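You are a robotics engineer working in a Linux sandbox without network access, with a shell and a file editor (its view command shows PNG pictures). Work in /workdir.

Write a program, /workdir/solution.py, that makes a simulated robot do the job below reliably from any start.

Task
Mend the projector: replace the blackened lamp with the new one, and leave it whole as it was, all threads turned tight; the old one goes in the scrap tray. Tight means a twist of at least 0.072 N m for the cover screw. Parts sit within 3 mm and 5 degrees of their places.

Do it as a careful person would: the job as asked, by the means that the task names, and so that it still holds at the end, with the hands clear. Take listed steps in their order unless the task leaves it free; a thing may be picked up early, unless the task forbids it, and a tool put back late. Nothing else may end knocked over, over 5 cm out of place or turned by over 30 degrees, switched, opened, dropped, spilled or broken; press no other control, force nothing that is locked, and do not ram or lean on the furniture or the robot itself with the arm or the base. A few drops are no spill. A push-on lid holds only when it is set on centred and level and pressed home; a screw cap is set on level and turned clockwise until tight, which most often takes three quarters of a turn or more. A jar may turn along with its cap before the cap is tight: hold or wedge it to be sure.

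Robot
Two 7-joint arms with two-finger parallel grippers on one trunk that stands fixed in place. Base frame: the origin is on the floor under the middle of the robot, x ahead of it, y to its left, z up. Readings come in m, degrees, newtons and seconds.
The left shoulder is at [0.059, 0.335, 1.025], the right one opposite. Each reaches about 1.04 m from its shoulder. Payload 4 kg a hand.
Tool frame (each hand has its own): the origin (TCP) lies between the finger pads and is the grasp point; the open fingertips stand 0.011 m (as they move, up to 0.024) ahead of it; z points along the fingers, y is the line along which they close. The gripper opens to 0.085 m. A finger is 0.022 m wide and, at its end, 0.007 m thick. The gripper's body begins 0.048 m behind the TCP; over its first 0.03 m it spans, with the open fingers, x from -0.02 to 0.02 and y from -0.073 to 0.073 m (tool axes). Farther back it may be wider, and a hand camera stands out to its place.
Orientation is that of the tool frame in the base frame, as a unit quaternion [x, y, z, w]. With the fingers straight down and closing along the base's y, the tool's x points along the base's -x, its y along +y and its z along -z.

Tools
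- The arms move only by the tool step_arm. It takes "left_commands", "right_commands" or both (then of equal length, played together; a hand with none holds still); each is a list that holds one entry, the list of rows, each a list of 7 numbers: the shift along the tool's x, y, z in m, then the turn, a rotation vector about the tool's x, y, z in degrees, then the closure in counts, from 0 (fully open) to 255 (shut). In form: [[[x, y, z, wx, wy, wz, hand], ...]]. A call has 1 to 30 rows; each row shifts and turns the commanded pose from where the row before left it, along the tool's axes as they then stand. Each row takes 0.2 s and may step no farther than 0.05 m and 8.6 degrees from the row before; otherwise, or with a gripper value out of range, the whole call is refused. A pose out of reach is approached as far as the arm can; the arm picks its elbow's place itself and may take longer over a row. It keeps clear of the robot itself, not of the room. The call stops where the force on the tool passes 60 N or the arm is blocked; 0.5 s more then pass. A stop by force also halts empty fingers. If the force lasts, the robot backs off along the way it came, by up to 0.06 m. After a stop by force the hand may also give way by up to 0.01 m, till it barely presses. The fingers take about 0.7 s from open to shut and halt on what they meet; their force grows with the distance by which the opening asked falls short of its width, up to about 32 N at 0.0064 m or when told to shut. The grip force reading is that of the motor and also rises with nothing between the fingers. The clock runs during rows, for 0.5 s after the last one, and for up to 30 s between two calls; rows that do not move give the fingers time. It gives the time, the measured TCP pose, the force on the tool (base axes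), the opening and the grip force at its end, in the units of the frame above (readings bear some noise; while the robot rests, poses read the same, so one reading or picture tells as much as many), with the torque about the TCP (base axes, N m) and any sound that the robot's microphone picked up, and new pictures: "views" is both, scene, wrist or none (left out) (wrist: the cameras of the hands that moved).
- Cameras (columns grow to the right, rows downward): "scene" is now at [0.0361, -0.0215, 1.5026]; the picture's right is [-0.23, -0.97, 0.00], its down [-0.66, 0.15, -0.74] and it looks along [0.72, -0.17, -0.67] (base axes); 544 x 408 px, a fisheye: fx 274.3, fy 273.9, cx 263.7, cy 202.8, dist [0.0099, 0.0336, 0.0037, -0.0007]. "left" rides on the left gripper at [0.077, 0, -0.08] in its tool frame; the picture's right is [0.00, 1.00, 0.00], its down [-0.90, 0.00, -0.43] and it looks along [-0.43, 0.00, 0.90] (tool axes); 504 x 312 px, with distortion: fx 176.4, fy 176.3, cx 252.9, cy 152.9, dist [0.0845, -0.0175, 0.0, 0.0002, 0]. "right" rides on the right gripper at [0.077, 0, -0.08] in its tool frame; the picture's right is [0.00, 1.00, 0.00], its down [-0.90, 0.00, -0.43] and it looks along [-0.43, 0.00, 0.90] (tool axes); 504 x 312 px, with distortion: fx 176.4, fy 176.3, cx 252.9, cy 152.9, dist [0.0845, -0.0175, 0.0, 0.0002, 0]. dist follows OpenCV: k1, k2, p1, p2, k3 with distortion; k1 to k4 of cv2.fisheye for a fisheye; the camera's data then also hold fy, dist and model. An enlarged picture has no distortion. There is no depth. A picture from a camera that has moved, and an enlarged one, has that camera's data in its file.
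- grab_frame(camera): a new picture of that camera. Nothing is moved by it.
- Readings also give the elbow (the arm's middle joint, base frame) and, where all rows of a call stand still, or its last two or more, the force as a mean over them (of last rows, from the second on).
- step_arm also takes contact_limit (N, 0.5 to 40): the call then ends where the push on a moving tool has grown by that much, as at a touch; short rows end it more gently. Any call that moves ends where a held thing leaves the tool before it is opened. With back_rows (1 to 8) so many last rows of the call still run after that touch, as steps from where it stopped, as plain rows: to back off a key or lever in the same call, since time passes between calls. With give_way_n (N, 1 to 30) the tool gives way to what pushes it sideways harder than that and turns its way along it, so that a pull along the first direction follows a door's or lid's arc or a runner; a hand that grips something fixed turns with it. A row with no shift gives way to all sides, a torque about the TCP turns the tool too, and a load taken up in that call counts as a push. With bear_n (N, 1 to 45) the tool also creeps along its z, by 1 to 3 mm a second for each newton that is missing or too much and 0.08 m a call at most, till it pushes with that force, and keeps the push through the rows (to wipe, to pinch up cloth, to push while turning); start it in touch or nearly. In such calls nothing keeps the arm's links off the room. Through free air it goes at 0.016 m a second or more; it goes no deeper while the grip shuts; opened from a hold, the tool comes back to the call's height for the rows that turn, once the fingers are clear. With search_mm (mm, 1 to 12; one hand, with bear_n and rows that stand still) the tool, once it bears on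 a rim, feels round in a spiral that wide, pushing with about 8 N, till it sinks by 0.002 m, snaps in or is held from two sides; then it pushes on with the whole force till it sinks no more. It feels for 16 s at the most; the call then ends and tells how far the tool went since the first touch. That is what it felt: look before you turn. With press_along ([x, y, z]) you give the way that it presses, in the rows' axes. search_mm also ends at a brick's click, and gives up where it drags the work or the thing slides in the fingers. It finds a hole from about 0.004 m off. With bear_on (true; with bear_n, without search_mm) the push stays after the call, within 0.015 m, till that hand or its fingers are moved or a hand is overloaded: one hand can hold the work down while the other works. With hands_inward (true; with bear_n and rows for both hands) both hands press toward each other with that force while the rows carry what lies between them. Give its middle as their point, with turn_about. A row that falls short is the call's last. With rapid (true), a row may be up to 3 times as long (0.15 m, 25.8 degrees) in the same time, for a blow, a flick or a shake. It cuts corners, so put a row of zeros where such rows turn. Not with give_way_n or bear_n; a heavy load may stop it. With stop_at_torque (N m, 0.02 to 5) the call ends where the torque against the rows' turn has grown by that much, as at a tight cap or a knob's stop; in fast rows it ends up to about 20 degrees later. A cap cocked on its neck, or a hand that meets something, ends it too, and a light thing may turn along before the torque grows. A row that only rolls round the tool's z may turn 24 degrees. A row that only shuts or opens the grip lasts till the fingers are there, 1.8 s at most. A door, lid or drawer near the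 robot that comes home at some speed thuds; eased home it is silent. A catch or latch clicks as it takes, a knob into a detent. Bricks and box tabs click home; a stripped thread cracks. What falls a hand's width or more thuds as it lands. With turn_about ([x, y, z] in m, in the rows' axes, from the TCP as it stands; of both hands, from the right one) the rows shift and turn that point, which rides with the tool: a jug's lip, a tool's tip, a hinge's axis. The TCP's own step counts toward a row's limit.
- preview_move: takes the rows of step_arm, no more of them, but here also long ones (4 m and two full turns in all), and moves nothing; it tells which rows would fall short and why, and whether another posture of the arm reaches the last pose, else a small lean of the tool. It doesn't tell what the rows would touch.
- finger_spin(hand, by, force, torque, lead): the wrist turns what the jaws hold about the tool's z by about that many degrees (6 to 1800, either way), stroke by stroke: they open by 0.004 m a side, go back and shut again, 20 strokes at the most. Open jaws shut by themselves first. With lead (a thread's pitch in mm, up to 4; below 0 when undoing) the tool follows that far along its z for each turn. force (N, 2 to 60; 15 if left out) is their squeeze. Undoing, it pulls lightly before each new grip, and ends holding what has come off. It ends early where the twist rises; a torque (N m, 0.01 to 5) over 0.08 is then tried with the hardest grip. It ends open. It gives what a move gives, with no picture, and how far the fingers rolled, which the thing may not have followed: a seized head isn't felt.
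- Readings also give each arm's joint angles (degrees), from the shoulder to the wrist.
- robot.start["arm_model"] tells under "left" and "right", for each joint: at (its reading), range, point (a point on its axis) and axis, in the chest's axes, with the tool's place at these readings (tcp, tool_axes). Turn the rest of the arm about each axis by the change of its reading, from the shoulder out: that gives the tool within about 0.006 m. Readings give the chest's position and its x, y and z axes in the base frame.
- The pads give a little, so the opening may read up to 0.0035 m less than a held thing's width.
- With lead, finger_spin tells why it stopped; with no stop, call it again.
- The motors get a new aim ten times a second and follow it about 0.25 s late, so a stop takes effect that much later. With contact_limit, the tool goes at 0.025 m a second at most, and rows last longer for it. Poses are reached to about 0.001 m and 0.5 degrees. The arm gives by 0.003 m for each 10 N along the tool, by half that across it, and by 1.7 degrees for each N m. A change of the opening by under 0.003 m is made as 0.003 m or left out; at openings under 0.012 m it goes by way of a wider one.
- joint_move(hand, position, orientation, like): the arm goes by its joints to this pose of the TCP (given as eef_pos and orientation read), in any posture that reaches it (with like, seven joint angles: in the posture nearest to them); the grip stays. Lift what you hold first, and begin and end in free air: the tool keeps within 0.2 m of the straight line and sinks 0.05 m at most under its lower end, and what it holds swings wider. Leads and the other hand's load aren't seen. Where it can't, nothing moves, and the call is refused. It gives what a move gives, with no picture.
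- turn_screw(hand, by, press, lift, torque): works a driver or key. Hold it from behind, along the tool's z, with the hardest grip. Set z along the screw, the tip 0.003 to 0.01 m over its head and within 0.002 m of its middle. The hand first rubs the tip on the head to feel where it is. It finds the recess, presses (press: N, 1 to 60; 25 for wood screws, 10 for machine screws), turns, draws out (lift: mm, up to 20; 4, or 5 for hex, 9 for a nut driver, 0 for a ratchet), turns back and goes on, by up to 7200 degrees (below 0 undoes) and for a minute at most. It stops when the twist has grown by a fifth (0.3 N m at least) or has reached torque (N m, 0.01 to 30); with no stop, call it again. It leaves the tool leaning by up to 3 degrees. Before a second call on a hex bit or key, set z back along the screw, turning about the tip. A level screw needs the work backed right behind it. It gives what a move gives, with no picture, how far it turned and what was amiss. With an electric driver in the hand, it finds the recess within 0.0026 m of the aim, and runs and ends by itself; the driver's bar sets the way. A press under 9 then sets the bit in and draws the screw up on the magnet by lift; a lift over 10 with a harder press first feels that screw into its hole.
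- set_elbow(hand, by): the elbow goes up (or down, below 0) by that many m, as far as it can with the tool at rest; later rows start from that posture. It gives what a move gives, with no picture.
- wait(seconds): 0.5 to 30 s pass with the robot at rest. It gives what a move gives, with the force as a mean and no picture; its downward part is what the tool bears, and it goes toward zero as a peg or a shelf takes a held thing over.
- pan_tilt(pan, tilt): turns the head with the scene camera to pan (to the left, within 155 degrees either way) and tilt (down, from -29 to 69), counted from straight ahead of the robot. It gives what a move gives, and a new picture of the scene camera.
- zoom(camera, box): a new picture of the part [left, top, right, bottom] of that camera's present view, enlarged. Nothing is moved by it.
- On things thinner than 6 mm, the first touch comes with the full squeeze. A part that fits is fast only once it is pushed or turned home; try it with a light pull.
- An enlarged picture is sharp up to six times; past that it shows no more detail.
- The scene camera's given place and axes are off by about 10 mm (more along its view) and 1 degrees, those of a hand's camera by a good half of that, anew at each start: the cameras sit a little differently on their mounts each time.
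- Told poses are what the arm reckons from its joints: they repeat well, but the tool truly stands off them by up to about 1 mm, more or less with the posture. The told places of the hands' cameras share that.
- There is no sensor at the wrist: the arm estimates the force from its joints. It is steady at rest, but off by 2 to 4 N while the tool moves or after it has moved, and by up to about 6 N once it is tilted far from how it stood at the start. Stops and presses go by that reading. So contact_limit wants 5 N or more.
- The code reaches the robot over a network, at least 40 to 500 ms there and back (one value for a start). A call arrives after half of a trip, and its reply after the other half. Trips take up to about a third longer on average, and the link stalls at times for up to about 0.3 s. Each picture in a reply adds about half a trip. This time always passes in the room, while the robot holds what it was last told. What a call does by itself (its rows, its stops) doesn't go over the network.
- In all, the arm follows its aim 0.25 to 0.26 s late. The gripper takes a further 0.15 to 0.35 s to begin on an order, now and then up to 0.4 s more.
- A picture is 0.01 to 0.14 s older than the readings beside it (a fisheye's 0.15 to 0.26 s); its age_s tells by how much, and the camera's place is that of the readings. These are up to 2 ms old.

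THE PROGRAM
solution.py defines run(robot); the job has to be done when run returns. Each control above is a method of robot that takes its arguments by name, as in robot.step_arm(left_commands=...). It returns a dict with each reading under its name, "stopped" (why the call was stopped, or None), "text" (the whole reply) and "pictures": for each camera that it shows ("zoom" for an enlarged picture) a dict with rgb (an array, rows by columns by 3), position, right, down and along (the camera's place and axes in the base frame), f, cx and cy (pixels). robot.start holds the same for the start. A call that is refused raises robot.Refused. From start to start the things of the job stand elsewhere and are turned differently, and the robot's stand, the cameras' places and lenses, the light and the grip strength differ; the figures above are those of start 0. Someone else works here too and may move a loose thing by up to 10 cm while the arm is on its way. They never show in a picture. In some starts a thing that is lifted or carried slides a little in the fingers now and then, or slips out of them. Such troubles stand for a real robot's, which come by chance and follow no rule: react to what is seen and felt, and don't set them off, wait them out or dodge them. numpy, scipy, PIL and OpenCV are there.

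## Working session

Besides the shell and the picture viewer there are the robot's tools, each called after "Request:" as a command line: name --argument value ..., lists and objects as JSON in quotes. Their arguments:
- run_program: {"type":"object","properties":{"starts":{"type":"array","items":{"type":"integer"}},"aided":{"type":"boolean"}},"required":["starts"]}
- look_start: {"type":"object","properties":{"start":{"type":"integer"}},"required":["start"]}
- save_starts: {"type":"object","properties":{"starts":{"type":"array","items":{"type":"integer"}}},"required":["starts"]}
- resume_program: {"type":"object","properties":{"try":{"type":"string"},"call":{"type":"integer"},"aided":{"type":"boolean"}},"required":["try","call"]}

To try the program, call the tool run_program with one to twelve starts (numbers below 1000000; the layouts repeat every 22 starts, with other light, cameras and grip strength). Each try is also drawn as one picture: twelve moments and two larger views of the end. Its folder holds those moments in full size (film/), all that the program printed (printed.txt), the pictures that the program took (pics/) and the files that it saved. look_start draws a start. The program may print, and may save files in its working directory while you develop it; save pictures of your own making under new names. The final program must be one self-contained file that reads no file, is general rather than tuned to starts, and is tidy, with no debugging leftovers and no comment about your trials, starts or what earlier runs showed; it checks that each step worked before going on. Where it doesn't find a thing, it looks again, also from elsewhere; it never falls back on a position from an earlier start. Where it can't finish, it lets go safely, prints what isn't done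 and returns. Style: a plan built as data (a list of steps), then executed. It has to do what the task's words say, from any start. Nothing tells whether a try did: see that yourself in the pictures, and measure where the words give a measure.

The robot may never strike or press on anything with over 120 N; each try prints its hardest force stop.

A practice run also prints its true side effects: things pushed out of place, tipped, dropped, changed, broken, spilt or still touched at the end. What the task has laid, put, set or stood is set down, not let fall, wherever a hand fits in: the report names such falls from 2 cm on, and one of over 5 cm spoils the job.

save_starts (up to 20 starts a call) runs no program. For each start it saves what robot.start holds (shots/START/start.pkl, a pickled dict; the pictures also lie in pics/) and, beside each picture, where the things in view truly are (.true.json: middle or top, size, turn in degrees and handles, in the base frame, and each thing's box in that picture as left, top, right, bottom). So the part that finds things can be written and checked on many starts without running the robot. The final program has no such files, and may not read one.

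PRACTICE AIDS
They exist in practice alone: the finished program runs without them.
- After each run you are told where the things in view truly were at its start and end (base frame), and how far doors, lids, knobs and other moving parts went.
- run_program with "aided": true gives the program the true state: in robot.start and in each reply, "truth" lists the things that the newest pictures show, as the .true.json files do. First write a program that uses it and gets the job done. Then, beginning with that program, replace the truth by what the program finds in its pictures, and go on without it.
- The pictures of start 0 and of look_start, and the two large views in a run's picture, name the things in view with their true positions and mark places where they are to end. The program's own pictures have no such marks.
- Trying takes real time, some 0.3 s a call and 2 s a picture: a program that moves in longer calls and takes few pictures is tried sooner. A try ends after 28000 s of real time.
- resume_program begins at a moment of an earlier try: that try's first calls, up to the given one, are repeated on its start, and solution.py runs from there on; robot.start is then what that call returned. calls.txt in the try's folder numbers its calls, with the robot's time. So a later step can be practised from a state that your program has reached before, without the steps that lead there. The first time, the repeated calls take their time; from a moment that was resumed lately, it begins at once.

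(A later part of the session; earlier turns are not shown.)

```bash
cd /workdir && cat src/30_arm*
```

```text
# --------------------------------------------------------------------------------------------------- the robot

UPPER_ARM, FOREARM, WRIST_TO_TCP, LONGEST_REACH = 0.4207, 0.3144, 0.3095, 0.727
EASY_JOINTS = (-22, 19, -17, 84, 6, 78, 149)
CAMERA_MOUNT = frame((0.077, 0, -0.08)) @ turn(-25.5 * Y) @ turn(90 * Z)
FULL_OPENING, OPENING_PER_COUNT = 0.0853, 0.0003345
PAD_DEPTH = 0.012  # from the fingertips back to the middle of the pads
HOVER = 0.085  # a grip begins and ends this far over its place
HAND = [block((-20, 20), (-73, 73), (-110, -48)), block((-48, 48), (-48, 48), (-310, -78)),
        block((48, 96), (-16, 16), (-110, -72)), block((48, 72), (-50, 50), (-200, -145))]

Posture = namedtuple("Posture", "reach lean bend twist")


def fingertips_ahead(opening):
    """How far the fingertips stand ahead of the TCP: they swing forward as they close."""
    return np.sqrt(0.05715 ** 2 - (opening / 2 - 0.0062) ** 2) - 0.0331


@lru_cache
def fingers(opening):
    inner, tip = opening / 2 / MM, fingertips_ahead(opening) / MM
    return [shape for side in (-1, 1) for shape in (
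        block((-11, 11), (side * inner, side * (inner + 8)), (tip - 21, tip)),
        block((-11, 11), (side * inner, side * (inner + 14)), (tip - 39, tip - 21)),
        block((-15, 15), (side * inner, side * (inner + 28)), (-48, tip - 39)))]


def roll_between(start, goal):
    swung = turn(swing_between(start[:3, 2], goal[:3, 2])) @ start
    return turn_of(inverse(swung) @ goal)[2]


def line(start, goal, step, full_turns=0):
    """Poses along the straight way to the goal; the hand rolls the shortest way, and so many full turns more."""
    swing, roll = swing_between(start[:3, 2], goal[:3, 2]), roll_between(start, goal) + 360 * full_turns
    way = goal[:3, 3] - start[:3, 3]
    count = 1 + int(max(np.linalg.norm(way) / step, np.hypot(np.linalg.norm(swing), roll) / 8))
    return [shifted(turned_about(start, start[:3, 3], share * swing), share * way) @ turn(share * roll * Z)
            for share in np.arange(1, count + 1) / count]


def arc(start, point, angle, step):
    """Poses along a turn about the vertical through a point."""
    count = 1 + int(abs(angle) / step)
    return [turned_about(start, point, angle * share * Z) for share in np.arange(1, count + 1) / count]


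class Head:
    """The camera that overlooks the table."""

    def __init__(self, robot):
        self.robot, self.lens, self.mount = robot, robot.start["pictures"]["scene"], np.eye(4)

    def face(self, point):
        way = point - self.lens["position"]
        reply = self.robot.pan_tilt(pan=float(bearing(way)), tilt=float(min(angle_between(way, Z) - 90, 69)))
        self.lens = reply["pictures"]["scene"]

    def look(self, point, radius):
        """An enlarged picture of what lies within radius of the point."""
        way = (point - self.lens["position"]) @ told_axes(self.lens)
        pixel = [self.lens["cx"], self.lens["cy"]] + self.lens["f"] * np.radians(angle_between(way, Z)) * unit(way[:2])
        half = np.clip(self.lens["f"] * np.arctan(radius / np.linalg.norm(way)), 45, 200)
        pixel = np.clip(pixel, half, np.array(self.lens["rgb"].shape[1::-1]) - half)
        box = [round(edge) for edge in (*(pixel - half), *(pixel + half))]
        picture = self.robot.zoom(camera="scene", box=box)["pictures"]["zoom"]
        return View(picture, frame(picture["position"], told_axes(picture)), self.mount)

    def overview(self, centre):
        self.face(centre)
        across = unit(np.cross(Z, centre - self.lens["position"]))
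        return [self.look(centre + shift * across, 0.35) for shift in (0, 0.33, -0.33)] + [self.look(centre, 0.9)]

    def calibrate(self, shapes, pose):
        """Find how the camera really sits, from where it sees a thing whose pose is known."""
        middle, slack = apply(pose, middle_of(shapes)), freedom((10, 10, 10), (1, 1, 1))
        self.face(middle)
        view = self.look(middle, 0.2)
        match = slide(view, shapes, pose, 0.06, 2, view.axes[:, 2])
        match = fit([view], shapes, match.pose, slack, (12, 8, 6, 4, 3, 2), view.eye)
        if match.score > 0.5:
            self.mount = inverse(view.hand) @ pose @ inverse(match.pose) @ view.camera


class Chain:
    """An arm's joints.  The robot follows a path with the least turning of them, so their course can be foreseen."""

    def __init__(self, start, name):
        model = start["arm_model"][name]
        self.chest = frame(start["chest position"], np.transpose(start["chest axes"]))
        self.tool = frame(model["tcp"], Rotation.from_matrix(np.transpose(model["tool_axes"])).as_matrix())
        self.at, self.stops, self.points, self.axes = (np.array(model[key]) for key in ("at", "range", "point", "axis"))

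    def forward(self, joints):
        """The tool's pose, and a point and the direction of each joint's axis."""
        pose, points, axes = self.chest, [], []
        for angle, point, axis in zip(joints - self.at, self.points, unit(self.axes)):
            points.append(apply(pose, point))
            axes.append(pose[:3, :3] @ axis)
            pose = pose @ frame(point) @ turn(angle * axis) @ frame(-point)
        return pose @ self.tool, np.array(points), np.array(axes)

    def pose(self, joints):
        return self.forward(joints)[0]

    def course(self, joints, poses, margin):
        """The joints at each of the poses, as far as they keep that margin from their stops and need not leap."""
        found = []
        for goal in poses:
            last = joints
            for _ in range(3):
                pose, points, axes = self.forward(joints)
                levers = np.hstack([np.cross(axes, pose[:3, 3] - points), axes]).T
                error = [*(goal - pose)[:3, 3], *np.radians(turn_of(goal @ inverse(pose)))]
                joints = joints + np.degrees(np.linalg.pinv(levers) @ error)
            room = np.minimum(joints - self.stops[:, 0], self.stops[:, 1] - joints).min()
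            if room < margin or abs(joints - last).max() > 25 or np.linalg.norm(error) > MM:
                break
            found.append(joints)
        return found


class Arm:
    def __init__(self, robot, name, side):
        self.robot, self.name, self.side = robot, name, side
        self.chain = Chain(robot.start, name)
        self.shoulder = np.array([0.059, 0.335 * side, 1.025])
        self.lens, self.mount = robot.start["pictures"][name], CAMERA_MOUNT
        self.closure = 0
        self.held = self.hold = self.grip = None  # the part in the fingers, its hold, and its pose in the tool frame
        self.stuck = False
        self.read(robot.start)

    def read(self, reply):
        axes = Rotation.from_quat(reply[self.name + "_orientation"]).as_matrix()
        self.pose = frame(reply[self.name + "_eef_pos"], axes)
        self.opening = reply[self.name + "_gripper_width"]
        self.lift = reply[self.name + "_contact_force"][2]
        self.joints = np.array(reply[self.name + "_joint angles"])
        self.twist = -self.side * self.joints[6]
        if self.held and self.opening < self.hold.width - 0.008:
            raise Trouble(f"the {self.give_up().name} slipped out of the fingers")

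    def give_up(self):
        part, self.held = self.held, None
        part.lost_at = apply(self.pose @ self.grip, part.middle)
        return part

    # What it can reach.

    def bearing_to(self, point):
        return bearing(point - self.shoulder)

    def posture(self, pose):
        """With the elbow up: the wrist's distance from the shoulder, the upper arm's lean and the wrist's angles."""
        span = pose[:3, 3] - WRIST_TO_TCP * pose[:3, 2] - self.shoulder
        reach = np.linalg.norm(span)
        along = (FOREARM ** 2 - UPPER_ARM ** 2 + reach ** 2) / (2 * reach)
        up = unit(Z - span * span[2] / reach ** 2)
        forearm = along * span / reach - np.sqrt(max(FOREARM ** 2 - along ** 2, 0)) * up
        hinge = np.cross(forearm, pose[:3, 2]) @ pose[:3, :3]
        return Posture(reach, angle_between(span, Z) - angle_between(span, span - forearm),
                       angle_between(forearm, pose[:3, 2]), np.degrees(np.arctan2(hinge[0], -hinge[1])))

    def strain(self, pose):
        """How near the pose is to the arm's limits: 0 is at ease, and infinity is beyond them."""
        reach, lean, bend, twist = self.posture(pose)
        shares = [(reach - 0.67) / (LONGEST_REACH - 0.67), (0.4 - reach) / 0.1, (22 - lean) / 14, (bend - 100) / 12,
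                  (40 - bend) / 25, (abs(twist) - 110) / 50]
        return np.inf if max(shares) > 1 else float(np.sum(np.maximum(shares, 0) ** 2))

    def is_tangled(self):
        """Whether the arm got stuck, or its shoulder or wrist has bent over to the other side."""
        return self.stuck or min(self.joints[1], self.joints[5]) < 0

    def joint_move(self, pose, like):
        """Go to the pose by the joints, and tell whether the robot found a way."""
        try:
            self.read(self.robot.joint_move(hand=self.name, position=pose[:3, 3].tolist(), like=like.tolist(),
                                            orientation=Rotation.from_matrix(pose[:3, :3]).as_quat().tolist()))
        except self.robot.Refused:
            return False
        return True

    def turn_joints(self, joints):
        """Rise, then turn all joints together to these angles: at one go, or else in short stages."""
        joints, goal = np.array(joints), self.chain.pose(joints)
        if self.pose[2, 3] < goal[2, 3] - 0.02:
            self.play(self.rows(line(self.pose, self.drawn_in(at_least(self.pose, goal[2, 3])), 0.02)))
        if not self.joint_move(goal, joints):
            for stages_left in range(8, 0, -1):
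                like = self.joints + (joints - self.joints) / stages_left
                pose = at_least(self.chain.pose(like), goal[2, 3])
                if not self.joint_move(pose, like):
                    self.play(self.rows(line(self.pose, pose, 0.01)) + self.still())
        self.stuck = abs(self.joints - joints).max() > 25
        if self.stuck:
            raise Trouble(f"the {self.name} arm cannot change its posture")

    def raise_elbow(self):
        """Over many moves the elbow wanders off to the side, and the joints come near their ends."""
        if abs(self.joints[2]) > 40:
            self.read(self.robot.set_elbow(hand=self.name, by=0.3))

    def drawn_in(self, pose):
        """The pose, brought towards the shoulder as far as is needed to reach it."""
        inward = unit((self.shoulder - pose[:3, 3]) * [1, 1, 0])
        for _ in range(100):
            if self.posture(pose).reach < LONGEST_REACH:
                break
            pose = shifted(pose, 3 * MM * inward)
        return pose

    # Moving.

    def rows(self, poses):
        rows, last = [], self.pose
        for pose in poses:
            change = inverse(last) @ pose
            shift, spin = change[:3, 3].round(4), turn_of(change).round(1)
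            rows.append([*shift.tolist(), *spin.tolist(), self.closure])
            last = last @ frame(shift) @ turn(spin)
        return rows

    def still(self):
        return [[0] * 6 + [self.closure]]

    def play(self, rows, **options):
        """Run the rows, and tell whether the arm was stopped on the way."""
        for first in range(0, len(rows), 30):
            reply = self.robot.step_arm(**{self.name + "_commands": [rows[first:first + 30]]}, **options)
            self.read(reply)
            if reply["stopped"]:
                return True
        return False

    def is_at(self, goal, within, degrees):
        return is_near(self.pose, goal, within, degrees)

    def move(self, goal, full_turns=0):
        self.play(self.rows(line(self.pose, goal, 0.035, full_turns)) + self.still())
        if not self.is_at(goal, 0.006, 2):
            self.play(self.rows(line(self.pose, goal, 0.02)) + self.still())
        if not self.is_at(goal, 0.02, 6):
            self.stuck = True
            raise Trouble(f"the {self.name} arm did not get where it should")

    def settle(self, goal):
        """Take out what is left of the error at the end of a move."""
        for _ in range(4):
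            if self.is_at(goal, 0.4 * MM, 0.3):
                return
            self.play(self.rows(line(self.pose, goal, 0.01)) + self.still(), contact_limit=12)

    def roll_to(self, pose, way):
        """Roll the hand that way about its own axis, till it is turned like the pose."""
        angle = way * ((way * roll_between(self.pose, pose) + 10) % 360 - 10)
        count = 1 + int(abs(angle) / 23)
        self.play([[0, 0, 0, 0, 0, round(angle / count, 2), self.closure]] * count)

    def feel_to(self, goal, step=0.005, limit=10):
        """Go slowly towards the goal, and tell whether something was touched."""
        return self.play(self.rows(line(self.pose, goal, step)), contact_limit=limit)

    def touch_down(self, depth, limit=6):
        return self.feel_to(shifted(self.pose, -depth * Z), MM, limit)

    def pressing(self, force):
        """The options for a call that presses down with so much more than the force that is read now."""
        return {"bear_n": float(max(self.lift + force, 1)), "press_along": (-Z @ self.pose[:3, :3]).tolist()}

    def travel(self, goal, height):
        """Go up to the height, across and down, turning the wrist the way round that its stops allow."""
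        def above(pose):
            return self.drawn_in(at_least(pose, height))

        def full_turns():
            return round((self.twist - self.posture(above(goal)).twist - roll_between(self.pose, goal)) / 360)

        if full_turns() or not self.is_at(goal, 0.03, 20):
            if self.pose[2, 3] < height - 0.01:
                self.move(above(self.pose))
            self.move(above(goal), full_turns())
        if not self.is_at(goal, 0.003, 1):
            self.move(goal)

    def open_to(self, opening):
        closure = int(np.clip((FULL_OPENING - opening) / OPENING_PER_COUNT, 0, 255))
        if closure != self.closure:
            self.closure = closure
            self.play(self.still())

    def release(self, hold):
        """Open the fingers a little, and draw them off upwards before they spread."""
        start = self.pose
        self.open_to(hold.width + 0.016)
        self.feel_to(shifted(start, 0.04 * Z))
        self.move(self.drawn_in(shifted(start, HOVER * Z)))
        self.open_to(FULL_OPENING)

    # Seeing.

    def picture(self, left=0, top=0, width=504):
        box = [round(left), round(top), round(left + width), min(round(top + width * 312 / 504), 312)]
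        picture = self.robot.zoom(camera=self.name, box=box)["pictures"]["zoom"]
        view = View(picture, frame(self.pose[:3, 3], told_axes(picture) @ CAMERA_MOUNT[:3, :3].T), self.mount)
        view.in_the_way = [(fingers(round(self.opening, 3)), view.hand)]
        return view

    def overview(self):
        return [self.picture(left, top, 300) for top, left in product((0, 126), (0, 204))] + [self.picture()]

    def look(self, point, radius):
        """An enlarged picture of what lies within radius of the point."""
        x, y, depth = apply(inverse(self.pose @ self.mount), point)
        depth = max(depth, 0.02)
        offset, (k1, k2) = complex(x, y) / depth, self.lens["dist"][:2]
        square = min(abs(offset), 1.5) ** 2
        offset *= 1 + k1 * square + k2 * square ** 2
        pixel = complex(self.lens["cx"], self.lens["cy"]) + self.lens["f"] * offset
        height = np.clip(2.2 * self.lens["f"] * radius / depth, 52, 312)
        width = height * 504 / 312
        return self.picture(np.clip(pixel.real - width / 2, 0, 504 - width),
                            np.clip(pixel.imag - height / 2, 0, 312 - height), width)

    def calibrate(self):
        """Find how the camera really sits on the hand, from where it sees the open fingers.  Tells if that worked."""
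        self.open_to(FULL_OPENING)
        whole, *close = self.picture(), self.picture(20, 150, 252), self.picture(232, 150, 252)
        for view in [whole, *close]:
            view.in_the_way = []
        hand, along, slack = whole.hand, whole.axes[:, 2], freedom((4, 4, 4), (0.5, 0.5, 0.5))
        match = best(slide(whole, FINGER_RIMS, shifted(hand, depth * along), 0.014, 2, along)
                     for depth in np.linspace(-0.016, 0.016, 9))
        match = fit([whole], FINGER_RIMS, match.pose, slack, (8, 5, 3), whole.eye)
        match = fit(close, FINGER_RIMS + FINGER_SEAMS, match.pose, slack, pivot=whole.eye)
        if match.score > 0.7:
            self.mount = inverse(match.pose) @ whole.camera
        return match.score > 0.7

    def check_grip(self):
        """Measure how the part sits in the fingers: it may have slid down, or swung unless it hangs straight."""
        part = self.held
        view = self.look(apply(self.pose @ self.grip, part.middle), part.radius + 0.01)
        pose, hinge = view.hand @ self.grip, view.hand[:3, 1]
        pads = apply(view.hand, (fingertips_ahead(self.opening) - PAD_DEPTH) * Z)
        may_swing = not part.is_round(part.origin)
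        slack = freedom((2, 1, 2), (0.3, 3 * may_swing, 2), view.hand[:3, :3])
        guesses = [shifted(turned_about(pose, pads, swing * hinge), MM * (across * np.cross(hinge, Z) - drop * Z))
                   for swing in (range(-32, 33, 4) if may_swing else [0])
                   for across, drop in product((-3, 0, 3), range(-12, 28, 3))]
        rough = sorted(guesses, key=lambda guess: -score(view, part.shapes, guess))
        matches = [fit([view], part.shapes, guess, slack, (10, 6, 4, 3, 2, 1.5)) for guess in [pose] + rough[:4]]
        match = max(matches, key=lambda m: m.score - 8 * distance(apply(m.pose @ inverse(pose), pads), pads))
        if match.score > 0.5:
            self.grip = inverse(view.hand) @ match.pose

    def height_over(self, place):
        return apply(self.pose @ self.grip - place, self.held.middle)[2]

    def holds_over(self, place, height):
        """Whether the held part is more than that over the place, and has not just slid down in the fingers."""
        if self.height_over(place) > height:
            self.check_grip()
        return self.height_over(place) > height
```

```bash
cd /workdir && cat src/40_bench*
```

```text
# ---------------------------------------------------------------------------------------------------- the bench

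FAIR_MATCH, CLEAR_MATCH, SURE_MATCH = 0.45, 0.6, 0.75
ROOMY = 0.02
WORK_AREA = 0.48  # round the projector; farther out there may be a wall
ROBOT_AREA = 0.4  # round the trunk
ALL_ROUND, HALF_ROUND = range(0, 360, 15), range(-90, 90, 10)
SLANTS = (30, 45, 15)
UPRIGHT_LEANS = (0, 5, -5, 10, -10, 15, -15, 20, -20, 25, -25)
# Where the left hand overlooks the table, mirrored for the right one: heading, tilt, roll, x, y and height.
LOOKOUTS = [(10, 17, 0, 0.53, 0.2, 0.32), (-25, 25, 180, 0.585, 0.09, 0.35), (5, 25, 180, 0.637, 0.385, 0.35)]

Option = namedtuple("Option", "cost arm pose hold", defaults=[None] * 3)


class HeldFast(Trouble):
    """A part does not come away under a light pull."""


def cheapest(options, trouble):
    option = min(options, key=lambda option: option.cost, default=Option(np.inf))
    if option.cost == np.inf:
        raise Trouble(trouble)
    return option


def clearance(boxes, obstacles):
    """The least gap between two sets of boxes, up to ROOMY."""
    low, high = boxes.min(axis=1)[:, None], boxes.max(axis=1)[:, None]
    apart = np.maximum(low - obstacles.max(axis=1), obstacles.min(axis=1) - high).max(axis=2)
    return min([ROOMY] + [gap_between(boxes[i], obstacles[k]) for i, k in np.argwhere(apart < ROOMY)])


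def grasps(part, pose, hold):
    """The poses of a hand that holds the part where it rests, each with a cost."""
    if is_upright(pose):
        headings, leans = yaw_of(pose) + np.array(ALL_ROUND if part.is_round(pose) else (0, 180)), UPRIGHT_LEANS
    else:
        headings, leans = bearing(pose[:3, 2]) + np.array(hold.headings), hold.leans
    floor = min(apply(pose, shape.points)[:, 2].min() for shape in part.shapes) + hold.floor_gap
    for (rank, lean), heading in product(enumerate(leans), headings):
        hand = pointing(heading, lean, 180)
        along = hand[:3, 2]
        tips = apply(pose, hold.height * Z) + PAD_DEPTH * along
        tips += along * max(floor + 0.011 * abs(hand[2, 0]) - tips[2], 0) / along[2]
        yield 0.4 * rank, shifted(hand, tips - fingertips_ahead(hold.width) * along)


class Bench:
    """Keeps track of where the things are, looks for them and carries them about."""

    def __init__(self, robot):
        self.head, self.arms = Head(robot), [Arm(robot, "left", 1), Arm(robot, "right", -1)]
        self.at_work = None
        self.table = 0.75  # a usual height, till the projector has been seen
        self.bad_spots = []  # where a part was to be set down, but no table was felt
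        lamp_stances = [resting(0.004, [0]), resting(0.014, range(0, 360, 20), 90)]
        self.projector = Part("projector", PROJECTOR, [resting(DECK_HEIGHT, ALL_ROUND)])
        self.leaflet = Part("leaflet", LEAFLET, [resting(0.137, ALL_ROUND, -60)])
        self.tray = Part("scrap tray", TRAY, [resting(0, HALF_ROUND)])
        self.driver = Part("screwdriver", DRIVER, [resting(0.0155, ALL_ROUND, 83.5)], BY_HANDLE)
        self.new_lamp = Part("new lamp", [*LAMP_ENDS, lathe(BULB, LIGHT)], lamp_stances, BY_BULB, BY_BASE)
        self.old_lamp = Part("blackened lamp", [*LAMP_ENDS, lathe(BULB, DARK)], lamp_stances, BY_BULB, BY_BASE)
        self.shield = Part("heat shield", SHIELD, [resting(0.004, [0]), resting(0.022, range(0, 360, 20), 90)],
                           BY_SLEEVE)
        self.cover = Part("cover", COVER, [resting(0.009, HALF_ROUND)], BY_SIDES)
        self.fitted = [self.old_lamp, self.shield, self.cover]
        self.parts = [self.projector, self.leaflet, self.tray, self.driver, self.new_lamp, *self.fitted]

    # Going about.

    def rest(self, arm):
        if arm.is_tangled():
            arm.turn_joints(EASY_JOINTS)
        arm.travel(arm.chain.pose(EASY_JOINTS), self.table + 0.25)

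    def make_way(self):
        if self.at_work:
            self.rest(self.at_work)
        self.at_work = None

    def go(self, arm, pose):
        """One arm works at a time: the other one first goes out of its way."""
        if self.at_work is not arm or arm.is_tangled():
            self.make_way()
        self.at_work = arm
        arm.travel(pose, self.table + 0.25)
        arm.raise_elbow()

    def recover(self):
        """After a mishap: open an empty hand and lift it straight up, clear of everything."""
        for arm in self.arms:
            if not arm.held:
                arm.open_to(min(arm.opening + 0.012, FULL_OPENING))
            if arm.pose[2, 3] < self.table + 0.24:
                arm.feel_to(shifted(arm.pose, 0.03 * Z), limit=20)
                arm.move(arm.drawn_in(shifted(arm.pose, (self.table + 0.25 - arm.pose[2, 3]) * Z)))
            if not arm.held:
                arm.open_to(FULL_OPENING)

    def holder(self, part):
        return next((arm for arm in self.arms if arm.held is part), None)

    def usable_arms(self):
        return [arm for arm in self.arms if arm.held] or self.arms

    def known(self, *but):
        return [part for part in self.parts if part.pose is not None and part not in but]

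    def obstacles(self, *but):
        return np.reshape([box for part in self.known(*but) for box in part.boxes(part.pose)], (-1, 8, 3))

    def middle_of_work(self):
        return np.array([0.68, 0, self.table] if self.projector.pose is None
                        else [*self.projector.centre[:2], self.table])

    def effort(self, arm, pose, opening, obstacles, least_gap=0.003, rise=HOVER):
        """What it costs to bring the hand down to the pose: infinity where that is out of reach or too tight."""
        strain = arm.strain(pose) + arm.strain(shifted(pose, rise * Z))
        if strain == np.inf:
            return np.inf
        boxes = apply(pose, [shape.box for shape in HAND + fingers(opening)])
        astray = (abs(boxes[..., 1]) > 0.5) & (level_distance(boxes, self.middle_of_work()) > WORK_AREA + 0.14)
        if boxes[..., 2].min() < self.table or astray.any() or (arm.side * boxes[..., 1]).min() < -0.26:
            return np.inf
        gap = min(clearance(boxes, obstacles), boxes[:len(HAND), :, 2].min() - self.table - 0.008)
        return strain + 3 * (1 - gap / ROOMY) if gap > least_gap else np.inf

    # Finding things.

    def note(self, part, pose):
        if part is self.cover and pose[:3, 0] @ self.projector.pose[:3, 0] < 0:
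            pose = pose @ turn(180 * Z)  # it looks the same from both ends
        part.pose = pose
        if part is self.projector:
            self.table = pose[2, 3] - DECK_HEIGHT
            for inner in self.fitted:
                inner.pose = pose

    def marks(self, part, close):
        """The shapes by which the part is known, from close by or from afar."""
        if part is not self.projector:
            return part.shapes
        return (DECK if close else PROJECTOR) + (COVER if self.cover in self.fitted else [])

    def what_hides(self, part):
        but = [part, self.tray, *([self.cover] if part is self.projector and self.cover in self.fitted else [])]
        return [(other.shapes, other.pose) for other in self.known(*but)]

    def with_what_hides(self, view, part):
        view.in_the_way += self.what_hides(part)
        view.in_the_way += [(arm.held.shapes, arm.pose @ arm.grip) for arm in self.arms if arm.held]
        return view

    def viewpoint(self, part, pose, point, away, slants):
        """The easiest hand pose for a clear look at a point of the part, from that far and at one of the slants."""
        obstacles, hiding, options = self.obstacles(), self.what_hides(part), []
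        for arm, heading, slant in product(self.usable_arms(), ALL_ROUND, slants):
            eye, hand = point - away * pointing(heading, slant)[:3, 2], pointing(heading, slant + 10, 180)
            hand = shifted(hand, eye - apply(hand, arm.mount[:3, 3]))
            cost = self.effort(arm, hand, FULL_OPENING, obstacles, rise=0) + slants.index(slant)
            if cost < np.inf:
                cost += 2 * distance(arm.pose[:3, 3], eye) + abs(arm.posture(hand).twist - arm.twist) / 180
                options.append(Option(cost + 6 * (1 - part.share_in_sight(pose, eye, hiding)), arm, hand))
        return cheapest(options, f"no hand can look at the {part.name}")

    def examine(self, arm, part, guess, doubt=0.02):
        """Match the part in an enlarged picture of where it is thought to be."""
        middle, radius = apply(guess, part.middle), part.radius
        if part is self.projector:
            middle, radius = apply(guess, 0.04 * Z), 0.06
        view = self.with_what_hides(arm.look(middle, radius + 0.6 * doubt), part)
        guesses = [turned_about(guess, middle, angle * Z) for angle in ([0] if part.is_round(guess) else [0, -7, 7])]
        if not is_upright(part.stances[-1].pose):
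            guesses += part.poses_at([*middle[:2], self.table])
        return locate(view, self.marks(part, True), guesses, doubt, part.slack)

    def verify(self, part, guesses):
        """Take a hand's camera close to each of the guesses, till one of them proves to be the part."""
        found = []
        for guess in guesses:
            if best(found).score > SURE_MATCH:
                break
            try:
                _, arm, pose, _ = self.viewpoint(part, guess, apply(guess, part.middle), part.radius + 0.22, SLANTS)
            except Trouble:
                continue
            self.go(arm, pose)
            found.append(self.examine(arm, part, self.examine(arm, part, guess, 0.045).pose))
        if best(found).score > CLEAR_MATCH:
            self.note(part, best(found).pose)
        return best(found).score > CLEAR_MATCH

    def lookouts(self, arm):
        return [shifted(pointing(heading * arm.side, tilt, roll), (x, y * arm.side, self.table + height))
                for heading, tilt, roll, x, y, height in LOOKOUTS]

    def overviews(self):
        """Sets of pictures of the table: first from the head, then from the hands, the nearest lookout first."""
        self.make_way()
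        yield self.head.overview(self.middle_of_work())
        stops = [(arm, pose) for arm in self.usable_arms() for pose in self.lookouts(arm)]
        for arm, pose in sorted(stops, key=lambda stop: distance(stop[1][:3, 3], self.middle_of_work())):
            self.go(arm, pose)
            yield arm.overview()

    def sight(self, part, views):
        radius = WORK_AREA + (0.3 if self.projector.pose is None else 0)
        views = [self.with_what_hides(view, part) for view in views]
        found = sightings(views, part, self.marks(part, False), self.middle_of_work(), radius)
        return [match for match in found if level_distance(match.pose[:3, 3], 0) > ROBOT_AREA]

    def search(self, part):
        for views in self.overviews():
            if self.verify(part, [match.pose for match in self.sight(part, views)[:3] if match.score > FAIR_MATCH]):
                return
        raise Trouble(f"found no {part.name}")

    def find(self, part):
        """A part that has got lost may have dropped back to where it came from, into its seat, or on the table."""
        if part.pose is None and not self.holder(part):
            likely = []
            if part.lost_at is not None:
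                likely = [pose for pose in (part.origin, self.projector.pose)
                          if level_distance(apply(pose, part.middle), part.lost_at) < 0.03]
                likely += part.places([[*part.lost_at[:2], self.table]], part.stances[0], [yaw_of(part.origin)])
            if not self.verify(part, likely):
                self.search(part)

    def confirm(self, arm, part):
        """Make sure of where the part is: someone may have moved it."""
        match = self.examine(arm, part, part.pose)
        if match.score > CLEAR_MATCH:
            self.note(part, match.pose)
        elif not self.verify(part, [part.pose]):
            self.search(part)

    def approach(self, thing, plan, lookout):
        """Go and look at the thing from the lookout for the planned option; plan anew if it is elsewhere."""
        for _ in range(4):
            option, expected = plan(), thing.pose
            self.go(option.arm, lookout(option))
            self.confirm(option.arm, thing)
            if is_near(expected, thing.pose, 0.012, 10):
                self.go(option.arm, lookout(option))
                return option._replace(pose=thing.pose @ inverse(expected) @ option.pose)
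        raise Trouble(f"the {thing.name} is not where it was seen")

    def free_spots(self, part):
        """Places near the projector where the table or the board is bare and has room for the part, best first."""
        cell, centre = 0.005, self.middle_of_work()
        spots = spots_round(centre, WORK_AREA + 0.07, cell)
        self.make_way()
        self.head.face(centre)
        view = self.head.look(centre, WORK_AREA + 0.1)
        away = {thing: level_distance(spots, thing.centre) - thing.radius for thing in self.known(self.leaflet)}
        room = cell * np.max([bare_room(view, spots, (away[thing] > 0) & (away[thing] < 0.05))
                              for thing in (self.projector, self.tray, self.driver) if thing in away], axis=0)
        apart = np.min([gaps for thing, gaps in away.items() if thing is not part]
                       + [level_distance(spots, bad) - 0.03 for bad in self.bad_spots], axis=0)
        arms = [arm for arm in self.usable_arms() if arm.held or level_distance(arm.shoulder, part.centre) < 0.87]
        handy = np.any([abs(level_distance(spots, arm.shoulder) - 0.56) < 0.14 for arm in arms], axis=0)
        needed, out = 0.06 if part is self.cover else 0.045, level_distance(spots, centre)
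        merit = np.minimum(room, needed + 0.03) + 0.5 * np.minimum(apart, 0.14) - 0.1 * out
        merit[~handy | (out > WORK_AREA) | (np.minimum(room, apart) < needed)] = -np.inf
        found = []
        while len(found) < 12 and merit.max() > -np.inf:
            found.append(spots.reshape(-1, 3)[merit.argmax()])
            merit[level_distance(spots, found[-1]) < 0.05] = -np.inf
        return found

    # Carrying things.  A place is a pose of the part, relative to an anchor, or in the base frame without one.

    def choose_place(self, arm, part, hold, grip, anchor, places):
        base = np.eye(4) if anchor is None else anchor.pose
        obstacles = self.obstacles(part, self.tray, *(self.fitted if anchor is self.projector else []))
        options = [Option(self.effort(arm, base @ place @ inverse(grip), hold.opening, obstacles, hold.least_gap)
                          + rank / len(places), arm, base @ place) for rank, place in enumerate(places)]
        return min(options, key=lambda option: option.cost, default=Option(np.inf))

    def choose_grasp(self, part, pose, anchor, places):
        """The easiest way to take the part from the pose to one of the places.  Other holds are a last resort."""
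        obstacles = self.obstacles(part)
        options = [Option(10 * rank + cost + self.effort(arm, hand, hold.opening, obstacles, hold.least_gap),
                          arm, hand, hold)
                   for rank, hold in enumerate(part.holds[:1] if is_upright(pose) else part.holds)
                   for cost, hand in grasps(part, pose, hold) for arm in self.arms]
        chosen, tried = Option(np.inf), 0
        for cost, arm, hand, hold in sorted(options, key=lambda option: option.cost):
            if cost >= chosen.cost or tried > 20:
                break
            cost += self.choose_place(arm, part, hold, inverse(hand) @ pose, anchor, places).cost
            tried += cost < np.inf
            if cost < chosen.cost:
                chosen = Option(cost, arm, hand, hold)
        return chosen

    def can_carry(self, part, anchor, places):
        arm = self.holder(part)
        if arm:
            return self.choose_place(arm, part, arm.hold, arm.grip, anchor, places).cost < np.inf
        return self.choose_grasp(part, part.pose, anchor, places).cost < np.inf

    def seize(self, part, anchor, places):
        """Close the fingers on the part, with a grip that suits one of the places.  Returns the arm and the hold."""
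        def plan():
            return cheapest([self.choose_grasp(part, part.pose, anchor, places or [part.pose])],
                            f"no hand can take the {part.name} to its place")

        self.find(part)
        _, arm, grasp, hold = self.approach(self.projector if part in self.fitted else part, plan,
                                            lambda option: shifted(option.pose, HOVER * Z))
        arm.open_to(hold.opening)
        arm.move(shifted(grasp, 0.05 * Z))
        if arm.feel_to(shifted(grasp, 0.004 * Z)) and not arm.is_at(grasp, 0.008, 2):
            raise Trouble(f"something is in the way of the fingers at the {part.name}")
        for higher in (0, 0.002, 0.004):  # the fingers may close on the holder that the part lies in
            arm.open_to(hold.opening)
            arm.settle(shifted(grasp, higher * Z))
            arm.open_to(0)
            if arm.opening < hold.width + 0.004:
                break
        if not -0.005 < arm.opening - hold.width < 0.004:
            raise Trouble(f"the fingers did not get the {part.name}")
        return arm, hold

    def take(self, part, anchor, places):
        """Pick the part up, unless it is in a hand already, and return the arm."""
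        if self.holder(part):
            return self.holder(part)
        arm, hold = self.seize(part, anchor, places)
        grasp = arm.pose
        if arm.feel_to(shifted(grasp, 0.025 * Z), 0.003, 14 if part is self.cover else 30):
            arm.feel_to(grasp)
            raise HeldFast(f"the {part.name} is still held fast")
        arm.held, arm.hold, arm.grip, part.origin, part.pose = part, hold, inverse(grasp) @ part.pose, part.pose, None
        self.fitted = [inner for inner in self.fitted if inner is not part]
        arm.move(shifted(grasp, HOVER * Z))
        return arm

    def put(self, arm, anchor, places):
        """Set the held part down on the best of the places, let go and look whether it is there."""
        part = arm.held

        def plan():
            return cheapest([self.choose_place(arm, part, arm.hold, arm.grip, anchor, places)],
                            f"no place for the {part.name}")

        def hand_at(place, lift):
            return shifted(place @ inverse(arm.grip), lift * Z)

        def beside(option):
            hand = hand_at(option.pose, HOVER + part.radius - 0.02)
            return arm.drawn_in(shifted(hand, -1.2 * part.radius * unit(hand[:3, 0] * [1, 1, 0])))

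        arm.check_grip()
        if anchor is None:
            place = plan().pose
            self.go(arm, hand_at(place, HOVER))
        else:
            place = self.approach(anchor, plan, beside).pose
        arm.move(hand_at(place, HOVER))
        arm.check_grip()
        arm.move(hand_at(place, HOVER))
        touched = arm.feel_to(hand_at(place, 0.022))
        if not touched:
            arm.settle(hand_at(place, 0.018))
        pressing = arm.pressing(10)
        touched = touched or arm.touch_down(0.033)
        if anchor is self.projector:
            self.push_home(arm, place, pressing)
        elif not touched or arm.holds_over(place, 0.012):
            self.bad_spots.append(place[:3, 3])
            raise Trouble(f"the {part.name} does not rest on the table")
        self.let_go(arm)
        if anchor is self.projector:
            self.check_seat(arm, part)
        else:
            self.confirm(arm, part)

    def let_go(self, arm):
        part = arm.give_up()
        part.pose = arm.pose @ arm.grip
        if is_upright(part.pose):
            part.pose = turned_about(part.pose, part.pose[:3, 3], swing_between(part.pose[:3, 2], Z))
        arm.release(arm.hold)

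    def push_home(self, arm, seat, pressing):
        """Press the held part down; if it then stands on the rim, feel it into its seat."""
        arm.play(arm.still() * 4, **pressing)
        if arm.holds_over(seat, 0.003) and arm.height_over(seat) < 0.018:
            arm.play(arm.still() * 3, search_mm=4, **pressing)
        if arm.holds_over(seat, 0.003):
            raise Trouble(f"the {arm.held.name} does not go into its seat")

    def check_seat(self, arm, part):
        """Look whether the part stands in its seat, and not higher up."""
        others = self.fitted
        self.fitted = others + [part]
        self.confirm(arm, self.projector)
        view = self.with_what_hides(arm.look(part.centre, part.radius + 0.012), part)
        match = best(fit([view], part.shapes, shifted(part.pose, lift * Z), freedom((0.5, 0.5, 1), (0, 0, 0)))
                     for lift in (0, 0.006, 0.013))
        if match.score < FAIR_MATCH or match.pose[2, 3] - part.pose[2, 3] > 0.004:
            self.fitted, part.pose = others, None if match.score < FAIR_MATCH else match.pose
            raise Trouble(f"the {part.name} is not in its seat")

    def carry(self, part, anchor, places):
        self.put(self.take(part, anchor, places), anchor, places)
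```

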